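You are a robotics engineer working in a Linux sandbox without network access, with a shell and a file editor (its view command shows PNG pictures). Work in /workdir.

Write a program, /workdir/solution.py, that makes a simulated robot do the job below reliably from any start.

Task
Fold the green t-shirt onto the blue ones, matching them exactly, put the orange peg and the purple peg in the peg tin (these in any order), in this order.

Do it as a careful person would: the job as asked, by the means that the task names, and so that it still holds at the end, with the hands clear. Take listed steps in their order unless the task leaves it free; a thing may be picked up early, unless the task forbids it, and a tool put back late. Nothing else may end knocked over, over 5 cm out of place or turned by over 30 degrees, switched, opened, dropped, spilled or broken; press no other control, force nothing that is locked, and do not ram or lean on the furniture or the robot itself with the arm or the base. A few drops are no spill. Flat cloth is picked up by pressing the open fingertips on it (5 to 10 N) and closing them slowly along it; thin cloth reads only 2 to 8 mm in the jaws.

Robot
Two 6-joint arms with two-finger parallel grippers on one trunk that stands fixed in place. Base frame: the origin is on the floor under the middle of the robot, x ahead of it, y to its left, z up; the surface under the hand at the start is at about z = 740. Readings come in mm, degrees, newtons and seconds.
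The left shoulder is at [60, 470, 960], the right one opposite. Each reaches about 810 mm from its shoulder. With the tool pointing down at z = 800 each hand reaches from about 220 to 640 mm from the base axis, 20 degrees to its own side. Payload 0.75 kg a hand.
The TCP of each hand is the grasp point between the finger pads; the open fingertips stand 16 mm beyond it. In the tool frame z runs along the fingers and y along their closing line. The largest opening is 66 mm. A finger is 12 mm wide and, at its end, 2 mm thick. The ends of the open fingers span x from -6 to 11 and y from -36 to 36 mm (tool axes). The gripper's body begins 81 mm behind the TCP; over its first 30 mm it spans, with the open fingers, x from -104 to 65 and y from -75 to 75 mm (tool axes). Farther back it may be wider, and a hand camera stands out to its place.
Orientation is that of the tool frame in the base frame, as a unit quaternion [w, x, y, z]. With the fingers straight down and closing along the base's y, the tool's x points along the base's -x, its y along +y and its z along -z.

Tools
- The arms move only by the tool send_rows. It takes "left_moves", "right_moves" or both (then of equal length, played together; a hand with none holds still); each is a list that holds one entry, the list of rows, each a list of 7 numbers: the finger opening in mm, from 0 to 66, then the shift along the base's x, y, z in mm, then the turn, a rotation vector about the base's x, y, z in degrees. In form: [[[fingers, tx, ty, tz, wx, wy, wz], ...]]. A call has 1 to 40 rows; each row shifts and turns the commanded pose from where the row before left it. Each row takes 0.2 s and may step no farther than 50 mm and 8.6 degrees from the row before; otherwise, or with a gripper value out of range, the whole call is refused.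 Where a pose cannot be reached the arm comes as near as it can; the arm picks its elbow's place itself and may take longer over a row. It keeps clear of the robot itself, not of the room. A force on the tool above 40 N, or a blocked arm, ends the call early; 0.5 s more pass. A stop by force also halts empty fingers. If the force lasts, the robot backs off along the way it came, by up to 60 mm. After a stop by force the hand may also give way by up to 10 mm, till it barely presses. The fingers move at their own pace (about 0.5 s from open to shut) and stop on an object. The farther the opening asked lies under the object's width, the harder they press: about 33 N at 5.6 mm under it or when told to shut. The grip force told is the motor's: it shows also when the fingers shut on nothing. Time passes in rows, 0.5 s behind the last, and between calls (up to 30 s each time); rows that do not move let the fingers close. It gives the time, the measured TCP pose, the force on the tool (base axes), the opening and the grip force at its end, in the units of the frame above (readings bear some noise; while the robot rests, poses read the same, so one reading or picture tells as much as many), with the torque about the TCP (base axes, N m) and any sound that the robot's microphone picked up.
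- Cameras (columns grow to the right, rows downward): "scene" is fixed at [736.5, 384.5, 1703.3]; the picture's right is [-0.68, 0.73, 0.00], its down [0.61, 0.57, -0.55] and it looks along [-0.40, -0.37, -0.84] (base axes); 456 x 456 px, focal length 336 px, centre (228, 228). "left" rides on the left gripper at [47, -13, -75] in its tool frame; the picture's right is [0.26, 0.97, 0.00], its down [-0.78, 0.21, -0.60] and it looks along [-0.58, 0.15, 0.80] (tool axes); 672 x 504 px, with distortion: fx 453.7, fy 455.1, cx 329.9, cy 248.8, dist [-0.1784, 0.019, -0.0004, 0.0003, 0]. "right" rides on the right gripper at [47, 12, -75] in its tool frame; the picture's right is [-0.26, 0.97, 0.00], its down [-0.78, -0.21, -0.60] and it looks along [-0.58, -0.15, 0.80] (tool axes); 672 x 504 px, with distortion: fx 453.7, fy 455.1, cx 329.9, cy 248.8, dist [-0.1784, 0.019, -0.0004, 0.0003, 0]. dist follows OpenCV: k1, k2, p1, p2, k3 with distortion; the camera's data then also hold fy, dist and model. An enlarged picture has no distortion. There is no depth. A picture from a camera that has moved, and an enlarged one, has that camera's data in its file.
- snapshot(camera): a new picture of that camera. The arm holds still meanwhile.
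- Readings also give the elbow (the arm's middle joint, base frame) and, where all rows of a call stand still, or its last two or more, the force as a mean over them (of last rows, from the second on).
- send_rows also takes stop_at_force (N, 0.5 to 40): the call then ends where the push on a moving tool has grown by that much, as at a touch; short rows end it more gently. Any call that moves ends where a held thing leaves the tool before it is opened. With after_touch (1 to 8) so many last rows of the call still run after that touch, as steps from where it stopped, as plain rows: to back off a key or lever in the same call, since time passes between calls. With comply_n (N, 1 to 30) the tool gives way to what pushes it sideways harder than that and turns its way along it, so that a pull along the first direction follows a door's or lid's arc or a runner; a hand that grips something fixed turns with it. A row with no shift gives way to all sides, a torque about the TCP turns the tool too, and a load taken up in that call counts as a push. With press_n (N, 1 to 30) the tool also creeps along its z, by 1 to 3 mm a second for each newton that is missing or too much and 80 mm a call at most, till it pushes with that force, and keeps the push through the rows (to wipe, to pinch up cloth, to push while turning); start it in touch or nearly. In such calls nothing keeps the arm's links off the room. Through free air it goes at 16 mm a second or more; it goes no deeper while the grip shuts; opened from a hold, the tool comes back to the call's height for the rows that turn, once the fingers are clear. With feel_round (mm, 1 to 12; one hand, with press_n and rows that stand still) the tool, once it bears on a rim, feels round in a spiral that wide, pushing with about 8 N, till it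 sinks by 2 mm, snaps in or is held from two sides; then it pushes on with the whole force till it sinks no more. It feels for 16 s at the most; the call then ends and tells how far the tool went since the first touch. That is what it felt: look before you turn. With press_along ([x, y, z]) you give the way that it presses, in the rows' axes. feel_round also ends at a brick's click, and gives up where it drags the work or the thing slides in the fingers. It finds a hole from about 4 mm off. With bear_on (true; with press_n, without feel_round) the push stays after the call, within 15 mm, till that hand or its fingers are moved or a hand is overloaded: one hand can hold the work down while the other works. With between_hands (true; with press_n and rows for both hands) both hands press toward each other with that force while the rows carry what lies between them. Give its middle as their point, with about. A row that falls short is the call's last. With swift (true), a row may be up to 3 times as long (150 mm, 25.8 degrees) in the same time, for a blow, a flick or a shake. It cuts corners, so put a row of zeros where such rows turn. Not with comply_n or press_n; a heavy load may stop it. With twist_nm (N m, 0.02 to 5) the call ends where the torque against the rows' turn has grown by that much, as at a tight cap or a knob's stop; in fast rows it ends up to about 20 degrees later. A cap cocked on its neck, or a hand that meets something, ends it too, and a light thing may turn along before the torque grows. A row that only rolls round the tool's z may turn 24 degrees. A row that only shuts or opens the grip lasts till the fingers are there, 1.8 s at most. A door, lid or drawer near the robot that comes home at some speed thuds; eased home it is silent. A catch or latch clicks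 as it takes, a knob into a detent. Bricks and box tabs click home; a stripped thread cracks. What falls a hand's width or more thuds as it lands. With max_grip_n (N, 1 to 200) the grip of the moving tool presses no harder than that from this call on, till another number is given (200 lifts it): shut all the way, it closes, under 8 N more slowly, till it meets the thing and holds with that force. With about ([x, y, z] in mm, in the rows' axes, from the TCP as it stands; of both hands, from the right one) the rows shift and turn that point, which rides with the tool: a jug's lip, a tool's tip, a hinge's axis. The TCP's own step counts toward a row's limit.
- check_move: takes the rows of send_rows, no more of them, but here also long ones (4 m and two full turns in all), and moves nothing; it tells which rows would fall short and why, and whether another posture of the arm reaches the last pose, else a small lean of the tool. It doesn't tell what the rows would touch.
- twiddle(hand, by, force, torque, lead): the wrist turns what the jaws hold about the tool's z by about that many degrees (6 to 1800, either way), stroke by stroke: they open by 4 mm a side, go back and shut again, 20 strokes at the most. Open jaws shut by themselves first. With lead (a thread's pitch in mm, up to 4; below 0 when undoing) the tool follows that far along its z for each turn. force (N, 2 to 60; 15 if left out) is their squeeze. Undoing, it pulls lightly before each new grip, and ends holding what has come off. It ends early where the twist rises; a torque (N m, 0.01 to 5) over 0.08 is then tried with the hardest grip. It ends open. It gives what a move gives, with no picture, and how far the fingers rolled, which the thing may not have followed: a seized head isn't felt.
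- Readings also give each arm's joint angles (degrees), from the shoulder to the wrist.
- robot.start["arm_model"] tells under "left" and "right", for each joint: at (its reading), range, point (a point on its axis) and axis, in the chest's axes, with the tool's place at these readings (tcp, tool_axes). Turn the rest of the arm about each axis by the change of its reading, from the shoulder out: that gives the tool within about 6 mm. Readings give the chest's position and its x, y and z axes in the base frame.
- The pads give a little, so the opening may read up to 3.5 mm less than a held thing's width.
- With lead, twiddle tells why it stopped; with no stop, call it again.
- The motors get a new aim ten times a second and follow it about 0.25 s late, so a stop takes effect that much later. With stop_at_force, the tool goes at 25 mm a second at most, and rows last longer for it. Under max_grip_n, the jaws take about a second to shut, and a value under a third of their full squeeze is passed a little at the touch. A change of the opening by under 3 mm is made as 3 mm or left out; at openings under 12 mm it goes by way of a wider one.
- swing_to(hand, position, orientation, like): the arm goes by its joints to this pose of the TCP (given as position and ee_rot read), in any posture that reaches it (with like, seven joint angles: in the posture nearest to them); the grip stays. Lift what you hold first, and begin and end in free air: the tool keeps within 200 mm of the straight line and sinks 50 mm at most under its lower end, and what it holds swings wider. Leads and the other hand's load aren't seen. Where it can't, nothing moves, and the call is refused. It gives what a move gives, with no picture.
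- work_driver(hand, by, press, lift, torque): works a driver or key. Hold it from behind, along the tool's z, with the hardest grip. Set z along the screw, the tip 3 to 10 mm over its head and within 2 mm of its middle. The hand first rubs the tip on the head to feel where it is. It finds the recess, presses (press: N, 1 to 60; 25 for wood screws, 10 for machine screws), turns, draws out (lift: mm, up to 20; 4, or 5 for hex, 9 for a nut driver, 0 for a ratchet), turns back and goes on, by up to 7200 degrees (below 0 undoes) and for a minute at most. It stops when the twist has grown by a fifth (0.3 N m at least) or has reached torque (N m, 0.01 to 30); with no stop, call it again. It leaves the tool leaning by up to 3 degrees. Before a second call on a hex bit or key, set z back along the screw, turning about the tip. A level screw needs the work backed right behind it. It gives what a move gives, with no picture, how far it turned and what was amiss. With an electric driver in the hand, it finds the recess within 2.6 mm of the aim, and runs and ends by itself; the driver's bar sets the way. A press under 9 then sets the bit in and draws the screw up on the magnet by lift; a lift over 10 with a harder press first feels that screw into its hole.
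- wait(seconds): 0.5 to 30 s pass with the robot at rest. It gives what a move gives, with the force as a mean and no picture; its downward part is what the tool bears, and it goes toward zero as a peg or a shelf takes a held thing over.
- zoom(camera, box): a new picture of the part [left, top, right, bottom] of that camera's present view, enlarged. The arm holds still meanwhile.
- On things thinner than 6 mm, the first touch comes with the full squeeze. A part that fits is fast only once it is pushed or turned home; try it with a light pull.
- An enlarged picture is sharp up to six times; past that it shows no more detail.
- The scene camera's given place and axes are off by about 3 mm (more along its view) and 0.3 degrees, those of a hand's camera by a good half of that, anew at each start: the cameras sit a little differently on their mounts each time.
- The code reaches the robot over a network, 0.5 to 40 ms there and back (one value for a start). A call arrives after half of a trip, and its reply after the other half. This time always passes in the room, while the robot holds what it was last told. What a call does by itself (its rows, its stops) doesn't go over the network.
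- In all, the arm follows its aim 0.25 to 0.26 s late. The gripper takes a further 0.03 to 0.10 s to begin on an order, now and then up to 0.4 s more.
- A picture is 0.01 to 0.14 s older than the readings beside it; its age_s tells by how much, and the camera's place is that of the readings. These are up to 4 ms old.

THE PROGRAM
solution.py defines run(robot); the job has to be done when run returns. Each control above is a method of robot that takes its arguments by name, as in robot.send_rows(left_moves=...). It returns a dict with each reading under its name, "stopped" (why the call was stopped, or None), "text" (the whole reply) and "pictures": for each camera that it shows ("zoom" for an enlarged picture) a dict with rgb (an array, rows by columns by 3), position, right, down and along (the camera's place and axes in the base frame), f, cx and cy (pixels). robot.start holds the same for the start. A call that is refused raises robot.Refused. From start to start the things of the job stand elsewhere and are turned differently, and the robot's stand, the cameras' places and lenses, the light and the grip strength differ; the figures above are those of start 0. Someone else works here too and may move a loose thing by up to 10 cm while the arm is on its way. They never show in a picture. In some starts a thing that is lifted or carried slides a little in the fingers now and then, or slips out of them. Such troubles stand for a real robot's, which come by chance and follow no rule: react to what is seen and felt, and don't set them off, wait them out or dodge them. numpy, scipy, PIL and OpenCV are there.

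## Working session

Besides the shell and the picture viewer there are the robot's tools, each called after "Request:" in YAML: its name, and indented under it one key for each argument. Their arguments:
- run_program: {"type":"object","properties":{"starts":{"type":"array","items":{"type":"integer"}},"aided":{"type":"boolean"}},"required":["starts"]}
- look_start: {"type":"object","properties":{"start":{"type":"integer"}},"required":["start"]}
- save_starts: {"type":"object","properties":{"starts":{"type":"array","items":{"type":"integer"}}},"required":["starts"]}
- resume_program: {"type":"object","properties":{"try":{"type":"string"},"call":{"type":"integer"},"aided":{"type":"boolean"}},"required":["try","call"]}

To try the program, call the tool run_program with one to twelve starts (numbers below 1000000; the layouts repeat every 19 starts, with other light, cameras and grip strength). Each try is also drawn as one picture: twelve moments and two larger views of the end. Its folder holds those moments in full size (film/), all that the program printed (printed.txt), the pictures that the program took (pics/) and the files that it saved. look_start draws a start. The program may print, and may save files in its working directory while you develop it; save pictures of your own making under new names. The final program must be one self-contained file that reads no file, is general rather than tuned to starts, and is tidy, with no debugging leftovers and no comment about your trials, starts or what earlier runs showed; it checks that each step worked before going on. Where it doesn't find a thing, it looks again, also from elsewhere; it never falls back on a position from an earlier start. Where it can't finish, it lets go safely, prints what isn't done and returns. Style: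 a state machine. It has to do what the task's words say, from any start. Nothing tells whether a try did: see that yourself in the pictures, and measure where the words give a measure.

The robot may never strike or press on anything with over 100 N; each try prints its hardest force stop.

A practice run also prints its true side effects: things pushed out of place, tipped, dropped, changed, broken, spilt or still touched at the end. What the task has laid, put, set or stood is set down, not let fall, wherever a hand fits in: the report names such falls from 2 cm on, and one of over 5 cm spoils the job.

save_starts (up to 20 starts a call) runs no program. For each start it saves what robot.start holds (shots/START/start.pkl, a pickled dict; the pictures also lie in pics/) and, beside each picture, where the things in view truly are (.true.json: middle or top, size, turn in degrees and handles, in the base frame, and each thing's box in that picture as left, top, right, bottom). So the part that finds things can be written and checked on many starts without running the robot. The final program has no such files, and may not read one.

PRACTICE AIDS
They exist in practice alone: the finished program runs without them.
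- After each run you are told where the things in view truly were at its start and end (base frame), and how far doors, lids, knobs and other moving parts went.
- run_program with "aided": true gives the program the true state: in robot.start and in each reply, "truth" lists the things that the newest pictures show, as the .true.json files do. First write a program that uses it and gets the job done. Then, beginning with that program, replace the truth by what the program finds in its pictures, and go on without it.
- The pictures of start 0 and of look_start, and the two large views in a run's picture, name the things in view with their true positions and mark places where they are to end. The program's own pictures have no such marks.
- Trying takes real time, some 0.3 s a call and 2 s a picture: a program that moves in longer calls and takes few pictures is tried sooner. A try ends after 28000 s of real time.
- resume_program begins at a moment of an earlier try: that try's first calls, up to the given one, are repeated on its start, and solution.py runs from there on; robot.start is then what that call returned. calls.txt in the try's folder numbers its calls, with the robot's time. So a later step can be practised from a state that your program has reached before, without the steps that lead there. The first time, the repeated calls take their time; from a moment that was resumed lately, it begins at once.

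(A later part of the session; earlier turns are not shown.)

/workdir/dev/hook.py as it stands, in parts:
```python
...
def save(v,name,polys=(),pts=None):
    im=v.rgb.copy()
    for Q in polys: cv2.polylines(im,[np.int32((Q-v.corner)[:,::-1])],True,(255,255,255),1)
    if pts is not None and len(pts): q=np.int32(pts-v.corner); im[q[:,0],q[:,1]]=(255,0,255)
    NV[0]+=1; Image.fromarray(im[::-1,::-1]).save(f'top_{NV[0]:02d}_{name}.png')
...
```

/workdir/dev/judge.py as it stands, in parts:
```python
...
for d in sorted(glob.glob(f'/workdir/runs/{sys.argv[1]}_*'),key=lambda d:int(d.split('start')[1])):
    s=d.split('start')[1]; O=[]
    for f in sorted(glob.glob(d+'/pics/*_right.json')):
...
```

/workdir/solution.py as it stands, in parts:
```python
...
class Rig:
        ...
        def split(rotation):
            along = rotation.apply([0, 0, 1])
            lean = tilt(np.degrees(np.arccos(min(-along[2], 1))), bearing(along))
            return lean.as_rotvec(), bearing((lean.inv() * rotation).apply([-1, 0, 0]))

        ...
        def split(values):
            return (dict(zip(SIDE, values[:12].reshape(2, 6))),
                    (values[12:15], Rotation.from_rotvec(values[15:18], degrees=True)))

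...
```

View /workdir/pics/v672.png

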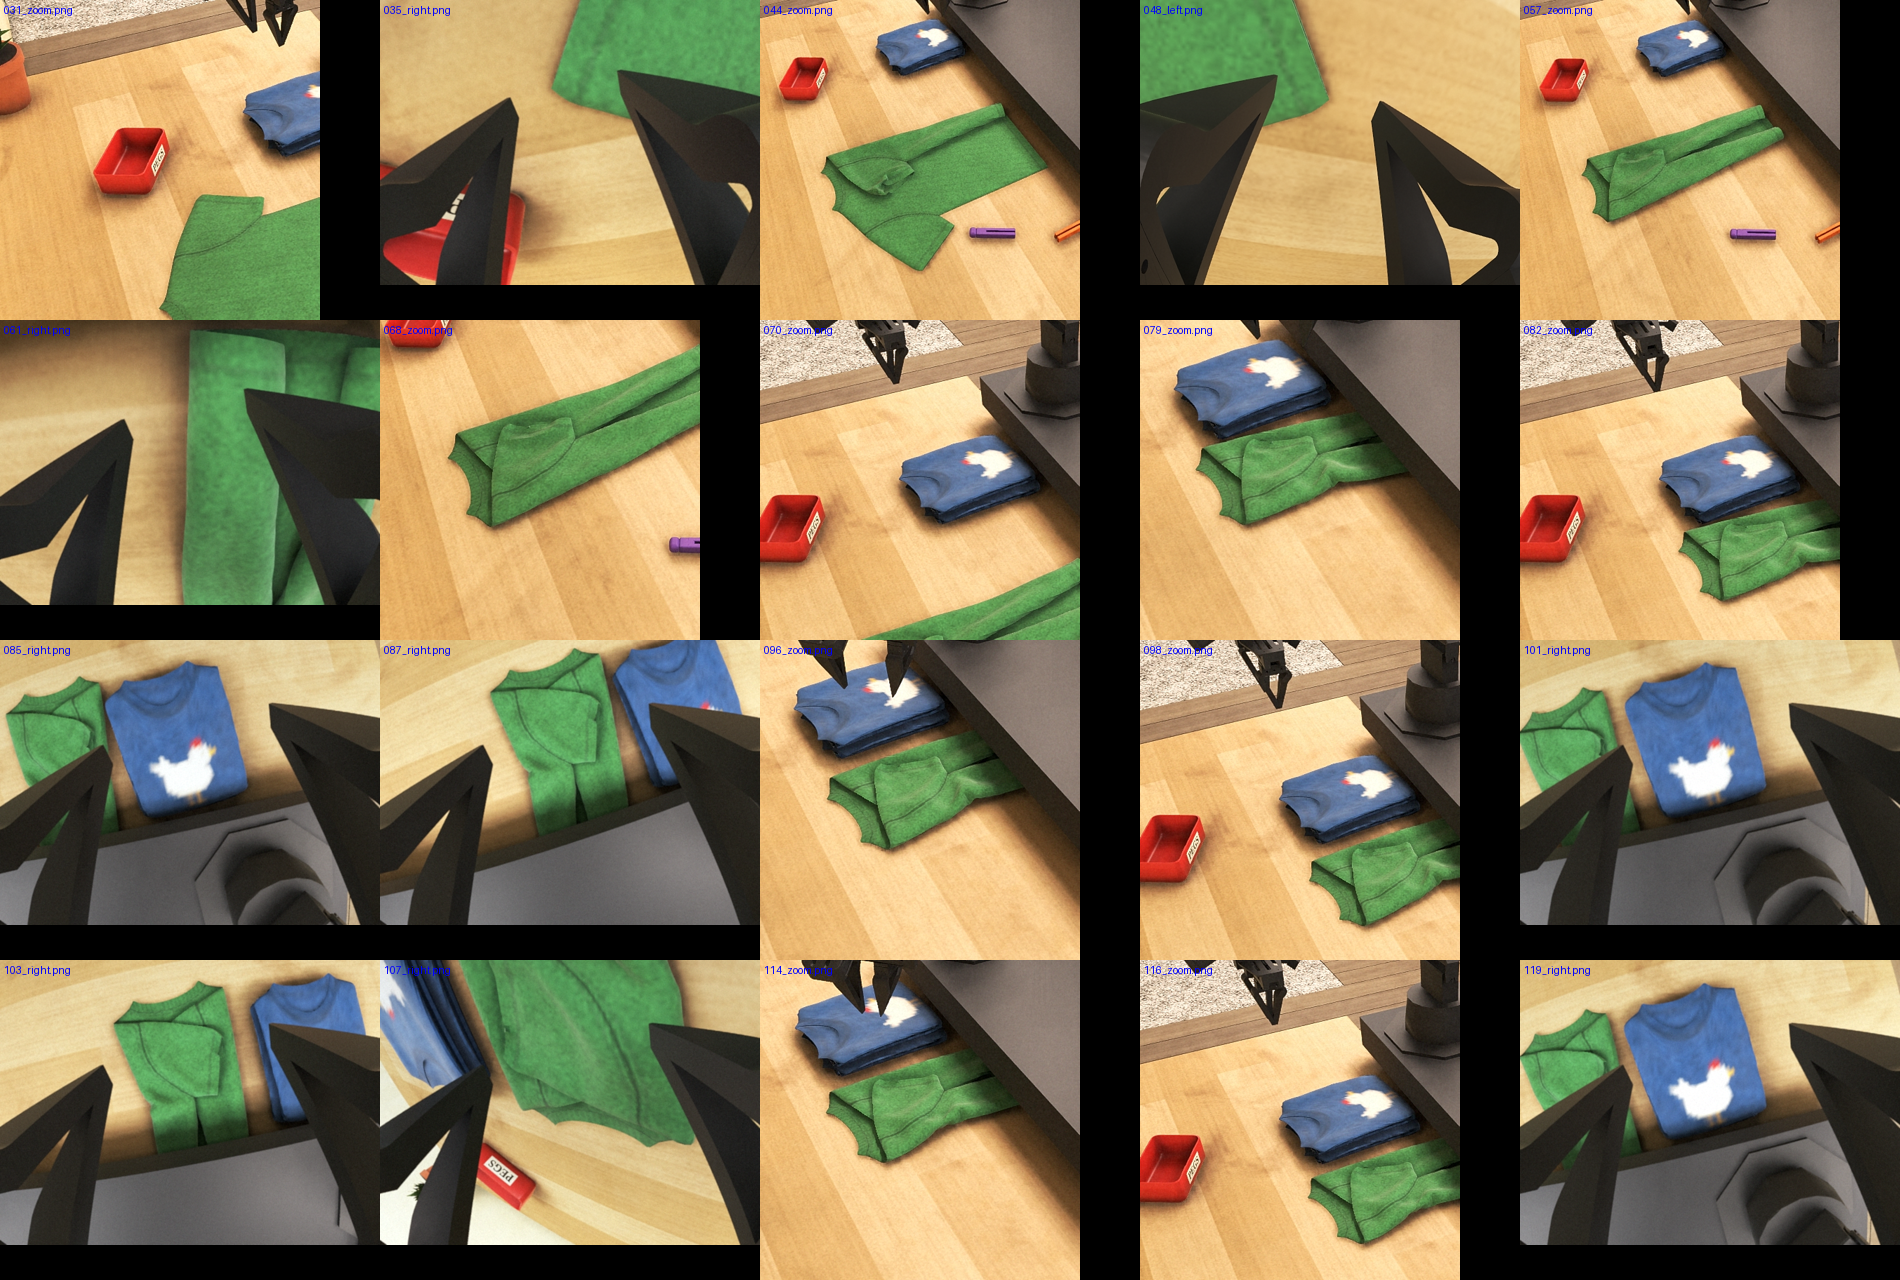

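```bash
cd /workdir && sed -n '110,400p' solution.py
```

```text
def mirrored(left, right=None):
    """A clockwise outline from its left half, listed from back to front."""
    return np.array(left + [(u, -v) for u, v in reversed(right or left)], float)


@dataclass
class Solid:
    """A thing whose outline, in its own frame, stands between two heights."""
    outline: np.ndarray
    low: float
    high: float
    grounds: tuple = ("wood",)

    @property
    def size(self):
        return np.ptp(self.outline, axis=0)


PILE = Solid(mirrored([(-112, 72), (-100, 85), (82, 88), (95, 62), (106, 50), (97, 22)]), 7, 36)
TIN = Solid(mirrored([(-64, 35), (-57, 42), (57, 42), (64, 35)]), 4, 45)
PEG = Solid(mirrored([(-43, 7.5), (43, 7.5)]), 3, 13, ("wood", "green", "blue"))


def folded_side(near, far):
    """A side folded in, by its half width at the hem and at the shoulder."""
    return [(0, near), (440 - (far - 65) * 0.42, far)]


def open_shape():
    """The shirt's outline in its own frame: u from the hem to the collar."""
    return mirrored(OPEN_SIDE + NECK)


def one_side_shape(near, far):
    return mirrored(OPEN_SIDE + NECK, folded_side(near, far) + NECK)


def strip_shape(near, far):
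    return mirrored(folded_side(near, far) + NECK)


def packet_shape(half_width):
    """The fully folded shirt, about its middle."""
    collar = [(u - SHIRT_LENGTH + FOLDED_LENGTH / 2, v)
              for u, v in folded_side(0, half_width)[1:] + NECK]
    return mirrored([(-FOLDED_LENGTH / 2, half_width)] + collar)


@dataclass
class Stage:
    """A stage of the folding: the outline, how many half widths it takes, its edges' heights."""
    shape: callable
    widths: int
    heights: tuple


OPEN = Stage(open_shape, 0, (2, 4))
ONE_SIDE = Stage(one_side_shape, 2, (3, 7))
STRIP = Stage(strip_shape, 2, (5, 13))
PACKET = Stage(packet_shape, 1, (6, 19))


# ---------------------------------------------------------------- seeing

def project(picture, points):
    """The pixels at which points show in a picture (far outside it if they don't)."""
    rays = np.asarray(points, float) - picture["position"]
    depth = np.maximum(rays @ picture["along"], 1e-3)
    x, y = rays @ picture["right"] / depth, rays @ picture["down"] / depth
    if picture.get("dist") is not None:
        k1, k2, p1, p2, k3 = picture["dist"]
        r2 = np.minimum(x * x + y * y, 1.6)
        gain = 1 + r2 * (k1 + r2 * (k2 + r2 * k3))
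        x, y = (x * gain + 2 * p1 * x * y + p2 * (r2 + 2 * x * x),
                y * gain + 2 * p2 * x * y + p1 * (r2 + 2 * y * y))
    return np.stack([picture["cx"] + picture["f"] * x,
                     picture["cy"] + picture.get("fy", picture["f"]) * y], -1)


def corrected(picture, shift, turn):
    """The picture with its camera's place and axes put right."""
    axes = {name: turn.apply(np.array(picture[name], float)) for name in ("right", "down", "along")}
    return {**picture, **axes, "position": picture["position"] + shift}


def around(point, reach):
    """A square region of the table: (least x, most x, least y, most y)."""
    return point[0] - reach, point[0] + reach, point[1] - reach, point[1] + reach


def distance_to(mask):
    return cv2.distanceTransform(np.uint8(~mask), cv2.DIST_L2, 3)


class TopView:
    """A picture redrawn from straight above, a pixel to the mm, and sorted by colour."""

    def __init__(self, picture, region, height):
        self.eye = np.asarray(picture["position"], float)
        self.z = TABLE + height
        x, y = np.mgrid[region[0]:region[1], region[2]:region[3]]
        self.corner = np.array([region[0], region[2]])
        pixels = np.float32(project(picture, np.dstack([x, y, np.full(x.shape, self.z)])) - 0.5)
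        size = np.array(picture["rgb"].shape[1::-1])
        seen = ((pixels > 1) & (pixels < size - 2)).all(-1)
        for z in BODY_HEIGHTS:
            seen &= x + (self.eye[0] - x) * max(z - self.z, 0) / (self.eye[2] - self.z) > BODY_FRONT
        pixels = np.clip(pixels, 0, size - 1).astype(np.float32)
        self.rgb = cv2.remap(picture["rgb"], pixels, None, cv2.INTER_LINEAR)
        smooth = cv2.GaussianBlur(np.float32(self.rgb) / 255, (0, 0), 1.0)
        hue, depth, light = cv2.split(cv2.cvtColor(smooth, cv2.COLOR_RGB2HSV))
        self.hue = hue = (hue + 25) % 360 - 25

        def tint(low, high, least_depth, least_light):
            return seen & (hue > low) & (hue < high) & (depth > least_depth) & (light > least_light)

        lit_wood = tint(24, 66, 0.2, 0.42)

        def of_wood(values, otherwise):
            return np.median(values[lit_wood]) if lit_wood.any() else otherwise

        redness = np.log((smooth[..., 0] + 0.02) / (smooth[..., 1] + 0.02))
        shade = np.clip((0.92 - light / of_wood(light, 0.8)) / 0.22, 0, 1)
        ruddy = redness > of_wood(redness, 0.2) + 0.19 + 0.12 * shade
        usual = of_wood(depth, 0.4)
        self.colour = {
            "green": tint(72, 165, 0.25, 0.09),
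            "blue": tint(195, 240, 0.24, 0.07),
            "purple": tint(250, 335, 0.22, 0.12),
            "red": tint(-25, 14, 0.45, 0.12),
            "orange": tint(5, 36, 0.45, 0.2) & ruddy,
            "wood": tint(13, 66, 0.55 * usual, 0.42) | tint(13, 66, 0.8 * usual, 0.16),
        }

    def patches(self, colour, least_area):
        """The patches of a colour, holes filled, the largest first."""
        mask = cv2.morphologyEx(np.uint8(self.colour[colour]), cv2.MORPH_OPEN, np.ones((3, 3)))
        mask = cv2.morphologyEx(mask, cv2.MORPH_CLOSE, np.ones((5, 5)))
        rims = cv2.findContours(mask, cv2.RETR_EXTERNAL, cv2.CHAIN_APPROX_NONE)[0]
        rims = sorted((r for r in rims if cv2.contourArea(r) >= least_area),
                      key=cv2.contourArea, reverse=True)
        return [cv2.drawContours(np.zeros_like(mask), [r], -1, 1, -1) > 0 for r in rims]

    def all_patches(self, colour, least_area):
        return np.any([np.zeros(self.hue.shape, bool), *self.patches(colour, least_area)], axis=0)

    def points(self, mask):
        return np.argwhere(mask) + self.corner

    def rim(self, patch, grounds=("wood",)):
        """Points where a patch truly ends: not where the robot or the picture's edge cuts it."""
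        ground = np.any([self.colour[g] for g in grounds], axis=0) & ~patch
        ground = cv2.morphologyEx(np.uint8(ground), cv2.MORPH_OPEN, np.ones((4, 4))) > 0
        to_patch, to_ground = distance_to(patch), distance_to(ground)
        own = to_patch <= to_ground
        return self.points(own & (distance_to(~own) < 1.2) & (to_ground < 7)).astype(float)

    def silhouette(self, solid, frame):
        """The outline that a solid has in this view: each side from its foot or from its top."""
        corners = frame.to_base(solid.outline)
        ends = np.stack([corners, np.roll(corners, -1, axis=0)], 1) - self.eye[:2]
        (ax, ay), (bx, by) = ends.transpose(1, 2, 0)
        height = np.where(ay * bx > ax * by, solid.high, solid.low)
        scale = (self.eye[2] - self.z) / (self.eye[2] - TABLE - height)
        return (self.eye[:2] + ends * scale[:, None, None]).reshape(-1, 2)


@dataclass
class Fit:
    """An outline laid over rim points."""
    values: np.ndarray  # x, y, yaw and whatever else was left free
    share: float        # of the points that lie on the outline
    hold: float         # mm of rim that fix it in its loosest direction

    @property
    def frame(self):
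        return Frame(*self.values[:3])


def fit_outline(points, outline, guesses, near=6.0):
    """Lay outline(*values) over the points from each guess; all its sides may shrink a little."""
    if len(points) < 36:
        return Fit(np.array(guesses[0], float), 0.0, 0.0)
    every = max(3.0, len(points) / 250)
    points = np.random.default_rng(0).permutation(points)[:int(len(points) / every)]

    def misses(values, guess):
        gaps = from_polygon(points, outline(*values[:-1]))[0] - values[-1]
        return np.r_[gaps, 0.03 * (values[:-1] - guess), [0.15 * values[-1]] * 100]

    results = []
    for guess in guesses:
        values = np.r_[guess, 0.0]
        for scale in (4 * near, near / 2):
            result = least_squares(misses, values, loss="cauchy", f_scale=scale,
                                   max_nfev=30, args=(guess,))
            values = result.x
        results.append(result)
    best = min(results, key=lambda result: result.cost).x
    gaps, ways = from_polygon(points, outline(*best[:-1]))
    on = ways[np.abs(gaps - best[-1]) < near]
    return Fit(best[:-1], len(on) / len(points), every * np.linalg.eigvalsh(on.T @ on)[0])


def fit_solid(view, points, solid, guesses, near):
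    return fit_outline(points, lambda *pose: view.silhouette(solid, Frame(*pose)), guesses, near)


def see_solid(view, colour, solid, yaws=None):
    """The frame of a solid of this colour, or None. Without yaws it may lie any way."""
    length, width = solid.size
    for patch in view.patches(colour, length * width / 4)[:4]:
        points = view.points(patch)
        if len(points) > 3.5 * length * width:
            continue
        axis = bearing(np.linalg.eigh(np.cov(points.T))[1][:, 1])
        guesses = [(*(points.mean(0) + shift * way(yaw)[:2]), yaw)
                   for yaw in yaws or axis + np.arange(0, 180, 45) for shift in (-20, 20)]
        fit = fit_solid(view, view.rim(patch, solid.grounds), solid, guesses, min(7, width / 3.5))
        if fit.share > 0.6 and fit.hold > width / 4:
            return Frame(*fit.values[:2], wrap(fit.values[2], 180))
    return None


def see_peg(view, colour):
    return see_solid(view, colour, PEG)


def see_pile(view):
    return see_solid(view, "blue", PILE, yaws=(-15, 15))


def see_pile_again(view, pile):
    """The pile's frame, shifted as far as blue shows beyond where the pile was thought to end."""
    points = view.points(view.all_patches("blue", 200))
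    scale = (view.eye[2] - TABLE - PILE.high) / (view.eye[2] - view.z)
    points = view.eye[:2] + scale * (points - view.eye[:2])
    own = np.r_[pile.to_own(points), [FOLDED / 2, -FOLDED / 2]]
    return Frame(*pile.at(*own.min(0) + own.max(0))[:2], pile.yaw)


def see_tin(view):
    return see_solid(view, "red", TIN)


def see_tin_again(view, tin):
    """The tin's frame from the part of it that shows past the fingers, or None if it has gone."""
    fit = fit_solid(view, view.rim(view.all_patches("red", 120)), TIN, [(tin.x, tin.y, tin.yaw)], 4)
    return fit.frame if fit.share > 0.7 and fit.hold > 12 and fit.frame.near(tin, 25, 12) else None


def see_in_tin(view, tin, colour):
    """Whether a peg shows through the tin's mouth, in a view drawn at the height of its rim."""
    peg, red = view.colour[colour], view.colour["red"]
    if colour == "orange" and red.any():
        peg = peg & (view.hue > np.median(view.hue[red]) + 7)
    points = view.points(cv2.morphologyEx(np.uint8(peg), cv2.MORPH_OPEN, np.ones((3, 3))) > 0)
    return (np.abs(tin.to_own(points)) < TIN.size / 2 - 4).all(1).sum() > 120


def see_extent(view, frame):
    """The least and the greatest (u, v) of the folded shirt in a frame, or None."""
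    patches = view.patches("green", FOLDED_LENGTH * FOLDED_WIDTH / 3)
    if not patches:
        return None
    return np.percentile(frame.to_own(view.points(patches[0])), (0.05, 99.95), axis=0)


@dataclass
class HeldSide:
    """How the stacked shirt lies at its right side, where it was held."""
    edge: float     # v at which its upper half ends
    showing: float  # how far its lower half shows beyond that
    creases: int    # the area of the upper half, in square mm, that is shaded as creases are


def see_held_side(view, pile):
    """The right side of the stack, by its shading: the upper half's edge casts a shadow."""
    u, v = np.mgrid[-70:65, -150:30]
    pixels = np.float32(pile.to_base(np.dstack([u, v])) - view.corner)[..., ::-1].copy()
    layers = (view.all_patches("green", 1500), distance_to(~view.colour["green"]),
              np.log(view.rgb[..., 1] + 8.0))
    inside, plain, light = (cv2.remap(np.float32(layer), pixels, None, cv2.INTER_LINEAR)
                            for layer in layers)
    rim = np.polyval(np.polyfit(u[:, 0], (inside > 0.5).argmax(1), 2), u[:, :1])
    inward = np.clip(rim.astype(int) + np.arange(3, 42), 0, light.shape[1] - 1)
    border = np.take_along_axis(cv2.GaussianBlur(light, (0, 0), 0.8), inward, 1)
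    rise = cv2.blur(border[:, 4:] - border[:, :-4], (1, 15))
    showing = np.median(np.where(rise.max(1) > 0.15, rise.argmax(1) + 5, 0))
    edge, below_collar = v[:, :1] + rim + showing, u[:, :1] < 25
    steep = np.hypot(*np.gradient(cv2.GaussianBlur(light, (0, 0), 1.5))) > 0.03
```

```bash
cd /workdir && sed -n '400,500p' solution.py; sed -n '/^# -* the job/,/^class Job/p' solution.py; python3 - <<'EOF'
from PIL import Image, ImageDraw
import glob,re
fs=[f for f in sorted(glob.glob('/workdir/runs/055_start663/pics/*.png'))]
sel=fs[15:]
W=Image.new('RGB',(5*380,((len(sel)+4)//5)*320))
for i,f in enumerate(sel):
    im=Image.open(f).convert('RGB'); im.thumbnail((380,320)); ImageDraw.Draw(im).text((4,4),f.split('/')[-1],fill=(0,0,255))
    W.paste(im,(380*(i%5),320*(i//5)))
W.save('/workdir/pics/v663.png')
EOF
```

```text
    steep = np.hypot(*np.gradient(cv2.GaussianBlur(light, (0, 0), 1.5))) > 0.03
    creases = steep & (plain > 7) & (v > edge + 12) & below_collar
    return HeldSide(edge[below_collar].mean(), showing, creases.sum())


def shirt_rim(view):
    return view.rim(view.all_patches("green", 1500), ("wood", "blue"))


def rays_to_rim(view, most):
    """Rays from the camera to points on the shirt's rim, leaving out those seen at a slant."""
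    rim = shirt_rim(view)
    rays = np.c_[rim, np.full(len(rim), view.z)] - view.eye
    rays = rays[np.linalg.norm(rays, axis=1) < -2 * rays[:, 2]]
    return np.random.default_rng(0).permutation(rays)[:most]


@dataclass
class Shirt:
    """The shirt as it lies: its stage, frame and half widths, the share of its rim that fits."""
    stage: Stage
    frame: Frame
    widths: np.ndarray
    share: float
    rim: np.ndarray

    def outline(self):
        return self.frame.to_base(self.stage.shape(*self.widths))

    def half_width(self, u):
        return float(np.interp(u, *self.stage.shape(*self.widths)[:2].T))

    def hem_reach(self, side):
        """How far the cloth reaches out to the left or the right near the hem."""
        u, v = self.frame.to_own(self.rim).T
        return np.max(SIDE[side] * v[u < 70], initial=0)


def see_shirt(view, stage):
    """The shirt, taken to be at this stage, or None if too little of it shows."""
    def outline(x, y, yaw, *widths):
        return view.silhouette(Solid(stage.shape(*widths), *stage.heights), Frame(x, y, yaw))

    points = shirt_rim(view)
    if len(points) < 180:
        return None
    widths = [FOLDED_WIDTH / 2] * stage.widths
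    usual = stage.shape(*widths)
    centre = (usual.min(0) + usual.max(0)) / 2
    middle = (points.min(0) + points.max(0)) / 2
    guesses = [(*(middle - Frame(0, 0, yaw).to_base(centre)), yaw, *widths) for yaw in (-15, 0, 15)]
    fit = fit_outline(points, outline, guesses, near=8.0)
    return Shirt(stage, fit.frame, fit.values[3:], fit.share, points) if fit.hold > 40 else None


def see_edge(view, edge, inward):
    """The shift from the point edge to where the shirt's rim runs in a close view, or None."""
    depth, along = Frame(*edge[:2], inward).to_own(shirt_rim(view)).T
    near = (np.abs(along) < 40) & (np.abs(depth) < 45)
    return np.median(depth[near]) * way(inward) if near.sum() > 15 else None


def see_shift(view, outline):
    """The shift from the outline to where the shirt's rim runs in a close view, or None."""
    fit = fit_outline(shirt_rim(view), lambda x, y: outline + (x, y), [(0.0, 0.0)])
    return np.r_[fit.values, 0] if fit.share > 0.5 and np.linalg.norm(fit.values) < 40 else None


# ---------------------------------------------------------------- moving

FINGERTIPS = np.array([0.0, 0.0, 16.0])                 # from the TCP, in tool axes
CAMERA = np.array([47.0, 0.0, -75.0])
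CLEAR_SIGHT = np.array([-0.36, 0.0, 0.93])              # the camera's view past the fingers
FINGER = np.array([(x, y, z) for xs, ys, z in (((-8, 13), (-2, 5), 18), ((-14, 20), (-2, 20), -15),
                                               ((-36, 30), (-2, 44), -56)) for x in xs for y in ys])
HELD_PEG = np.array([(x, y, z) for x in (-65, 65) for y in (-12, 12) for z in (-2, 22)])
WRIST_BEHIND_TIPS, WRIST_REACH = 216.0, 584.0
JOINTS = [0, 1, 3, 4, 5, 6]                             # those of the seven readings that move
DEAD_BAND = np.array([0.2, 1.25, 0.9, 0.1, 0.4, 0.1])   # how far each joint trails its command
HAND_CORNERS = np.array([(x, y, z) for z in (-97, -127) for x, y in
                         ((25, 75), (25, -75), (-25, 75), (-25, -75), (65, 0), (-104, 0))])


@dataclass
class Step:
    """Where a hand's fingertips go next; what is left out stays as it is."""
    tip: np.ndarray = None
    turn: Rotation = None
    opening: float = None
    rows: int = 1         # at least so many
    stride: float = 35.0  # mm a row at most


class Arm:
    """One arm: its readings, and rows that allow for its soft, sticking joints."""

    def __init__(self, hand, start):
        model, chest = start["arm_model"][hand], np.array(start["chest position"])
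        self.hand = hand
        self.zero = np.array(model["at"])[JOINTS]
        self.limits = np.array(model["range"])[JOINTS]
# ---------------------------------------------------------------- the job

PEGS = ("orange", "purple")
SHIRT_REGION = (150, 760, -480, 320)
STRIP_REGION = (160, 720, -480, 200)
PILE_REGION = (150, 600, -760, -220)
TIN_REGION = (360, 800, -700, -180)
PEG_REGIONS = ((150, 720, -160, 580), (150, 760, -720, -100))
# Looks at the open shirt: at which (u, v), with what roll and lean of the hand, leaning which way.
CALIBRATION_LOOKS = ((260, 170, -90, 35, -60), (360, 180, -45, 20, 30), (40, 150, 0, 50, -90),
                     (360, 180, 45, 20, 0), (360, 180, 45, 50, -60))

FOLDING_PLACES = ((208, -2), (204, 10), (202, 22))  # of the shirt: both hands reach every fold
SLEEVE_GRIPS = ((336, 228), (328, 223), (320, 218))  # (u, v) near a sleeve's end
SLEEVE_OPENING = 42.0
SIDE_CREASE = 92.0   # v of the side folds
LOOSE_CORNER = 100.0  # v beyond which a corner of the hem has not rolled in
HEM_CREASE = 208.0   # u about which the hem half turns
HEM_LANDING = -7.0   # v at which its middle is laid
STACK_BITE = 44.0    # how far in from its side the folded shirt is taken
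STACK_GRIP = 122.0   # and how far from its fold
STACK_LEAN = 34.0
STACK_DRAW = np.array([-12.0, -11.0])  # for the cloth that the turn takes up
# The turn onto the pile: share of the way across, height of the fingertips, lean of the hand.
STACK_LEGS = (((0.04, 49, -35), (0.16, 87, -30), (0.32, 112, -13), (0.5, 126, 8), (0.66, 138, 28),
               (0.79, 142, 45)), ((0.88, 112, 58), (0.93, 91, 65)), ((0.97, 75, 68), (1, 65, 68)))
STROKE_HEIGHT = 54.0  # of fingertips that bear lightly on the stack
MOST_STROKES = 4
CREASED = 300        # square mm of creases that call for another stroke
NEAT = 25.0          # how far an edge of the folded shirt may lie from the pile's
CLOTH, BOTH_HALVES, PEG_WIDTH = 0.6, 6.3, 9.0  # the least that the jaws read on each

RELAY = spot(340, 0)          # both hands reach a peg that lies here
TIN_APPROACH = spot(520, -150)  # from here on the way to the tin is clear of the pile
PEG_CARRY = 38.0


class State(Enum):
    CALIBRATE = auto()
    INSPECT = auto()
    CLEAR_PEGS = auto()
    CENTRE_SHIRT = auto()
    FOLD_RIGHT = auto()
    FOLD_LEFT = auto()
    TUCK_CORNER = auto()
    FOLD_HEM = auto()
    BRING_ALONGSIDE = auto()
    STACK = auto()
    CHECK_STACK = auto()
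    SMOOTH_STACK = auto()
    FETCH_PEG = auto()
    STOW_PEG = auto()
    CHECK_TIN = auto()
    WITHDRAW = auto()
    DONE = auto()


AFTER_STAGE = ((OPEN, State.CLEAR_PEGS), (ONE_SIDE, State.FOLD_LEFT), (STRIP, State.TUCK_CORNER),
               (PACKET, State.BRING_ALONGSIDE))
# Where the job is taken up after a move was stopped; from other states, at INSPECT.
AFTER_STOP = {State.CALIBRATE: State.CALIBRATE, State.STACK: State.CHECK_STACK,
              State.CHECK_STACK: State.CHECK_STACK, State.SMOOTH_STACK: State.CHECK_STACK,
              State.FETCH_PEG: State.FETCH_PEG, State.STOW_PEG: State.CHECK_TIN,
              State.CHECK_TIN: State.CHECK_TIN, State.WITHDRAW: State.WITHDRAW}
MOST_VISITS = {State.INSPECT: 30, State.CLEAR_PEGS: 20, State.CENTRE_SHIRT: 14,
               State.TUCK_CORNER: 8, State.BRING_ALONGSIDE: 12, State.CHECK_STACK: 16,
               State.FETCH_PEG: 30, State.STOW_PEG: 14, State.CHECK_TIN: 16}  # of other states, 5


class Job:
```

View /workdir/pics/v663.png

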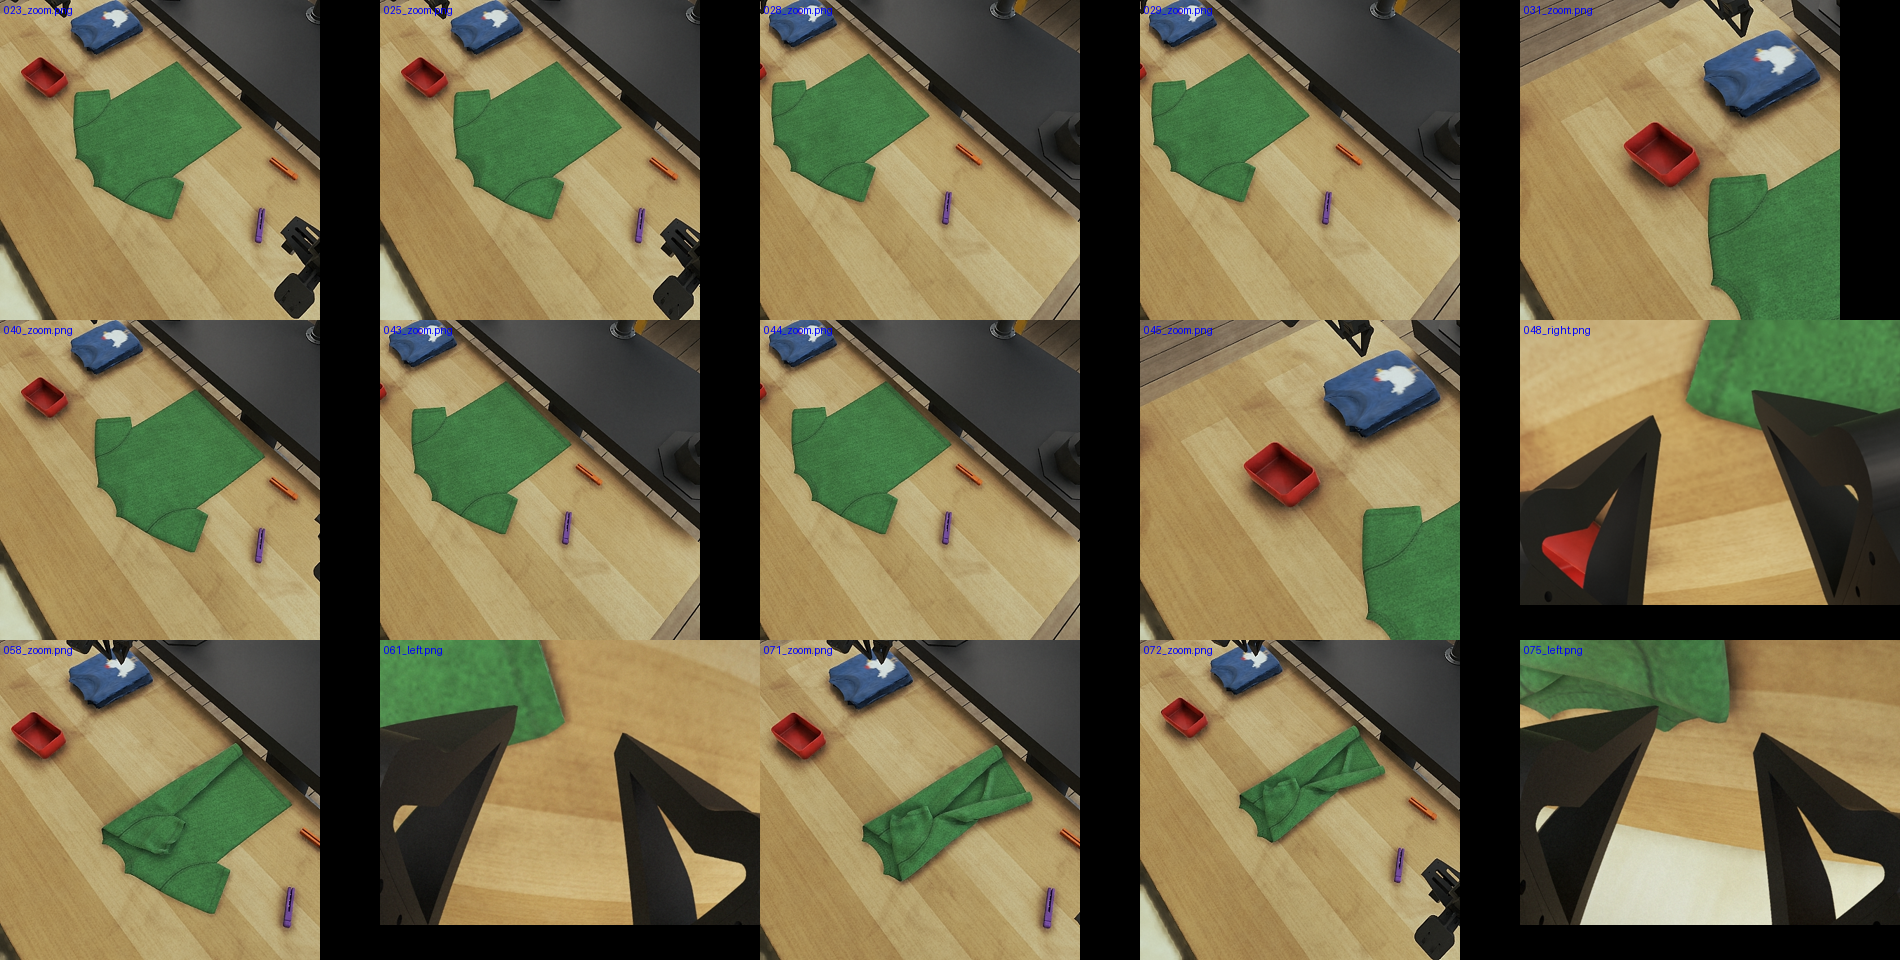

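```bash
cd /workdir && mkdir -p /tmp/skip && sed -i "s/    s=d.split('start')\[1\]; O=\[\]/    s=d.split('start')[1]; O=[]\n    if 'Not done' in open(d+'\/printed.txt').read() and 'Stopped' in open(d+'\/printed.txt').read(): continue/" dev/judge.py && python3 dev/judge.py 055 2>&1 | tail -14
```

```text
664 18 strokes 1 over n,r,f,l [-18   8  13   1] size [224 198] yaw -6 fill 0.86 showing 10 creases 16 dz -16
665 0 strokes 1 over n,r,f,l [-14   0  -4  -1] size [211 188] yaw -3 fill 0.88 showing 0 creases 10 dz -15
666 1 strokes 1 over n,r,f,l [ -8 -18  -5   4] size [216 175] yaw -0 fill 0.76 showing 0 creases 0 dz -10
667 2 strokes 1 over n,r,f,l [-12 -11  -8   0] size [209 179] yaw -1 fill 0.74 showing 0 creases 0 dz -17
668 3 strokes 1 over n,r,f,l [ -8 -13  -6   6] size [215 182] yaw -0 fill 0.89 showing 0 creases 0 dz -11
669 4 strokes 1 over n,r,f,l [  0  -4 -11 -10] size [218 175] yaw 1 fill 0.75 showing 0 creases 13 dz -6
670 5 strokes 1 over n,r,f,l [-6 -1 -4 -7] size [219 181] yaw 5 fill 0.89 showing 0 creases 30 dz -12
671 6 strokes 1 over n,r,f,l [ -6  -8 -10  -1] size [213 180] yaw 1 fill 0.76 showing 7 creases 0 dz -11
672 7 strokes 4 over n,r,f,l [-13 -20   2  67] size [218 236] yaw -21 fill 0.63 showing 0 creases 450 dz -9
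673 8 strokes 1 over n,r,f,l [-6 -5 -7 -9] size [216 175] yaw -3 fill 0.90 showing 0 creases 0 dz -10
674 9 strokes 1 over n,r,f,l [  3   8 -15  -4] size [217 193] yaw -3 fill 0.90 showing 5 creases 18 dz -15
mean [ -8.1  -5.7  -5.    4.  216.  187.3   2. ] sd [ 5.9  9.   7.2 20.6  3.9 17.   3.4]
```

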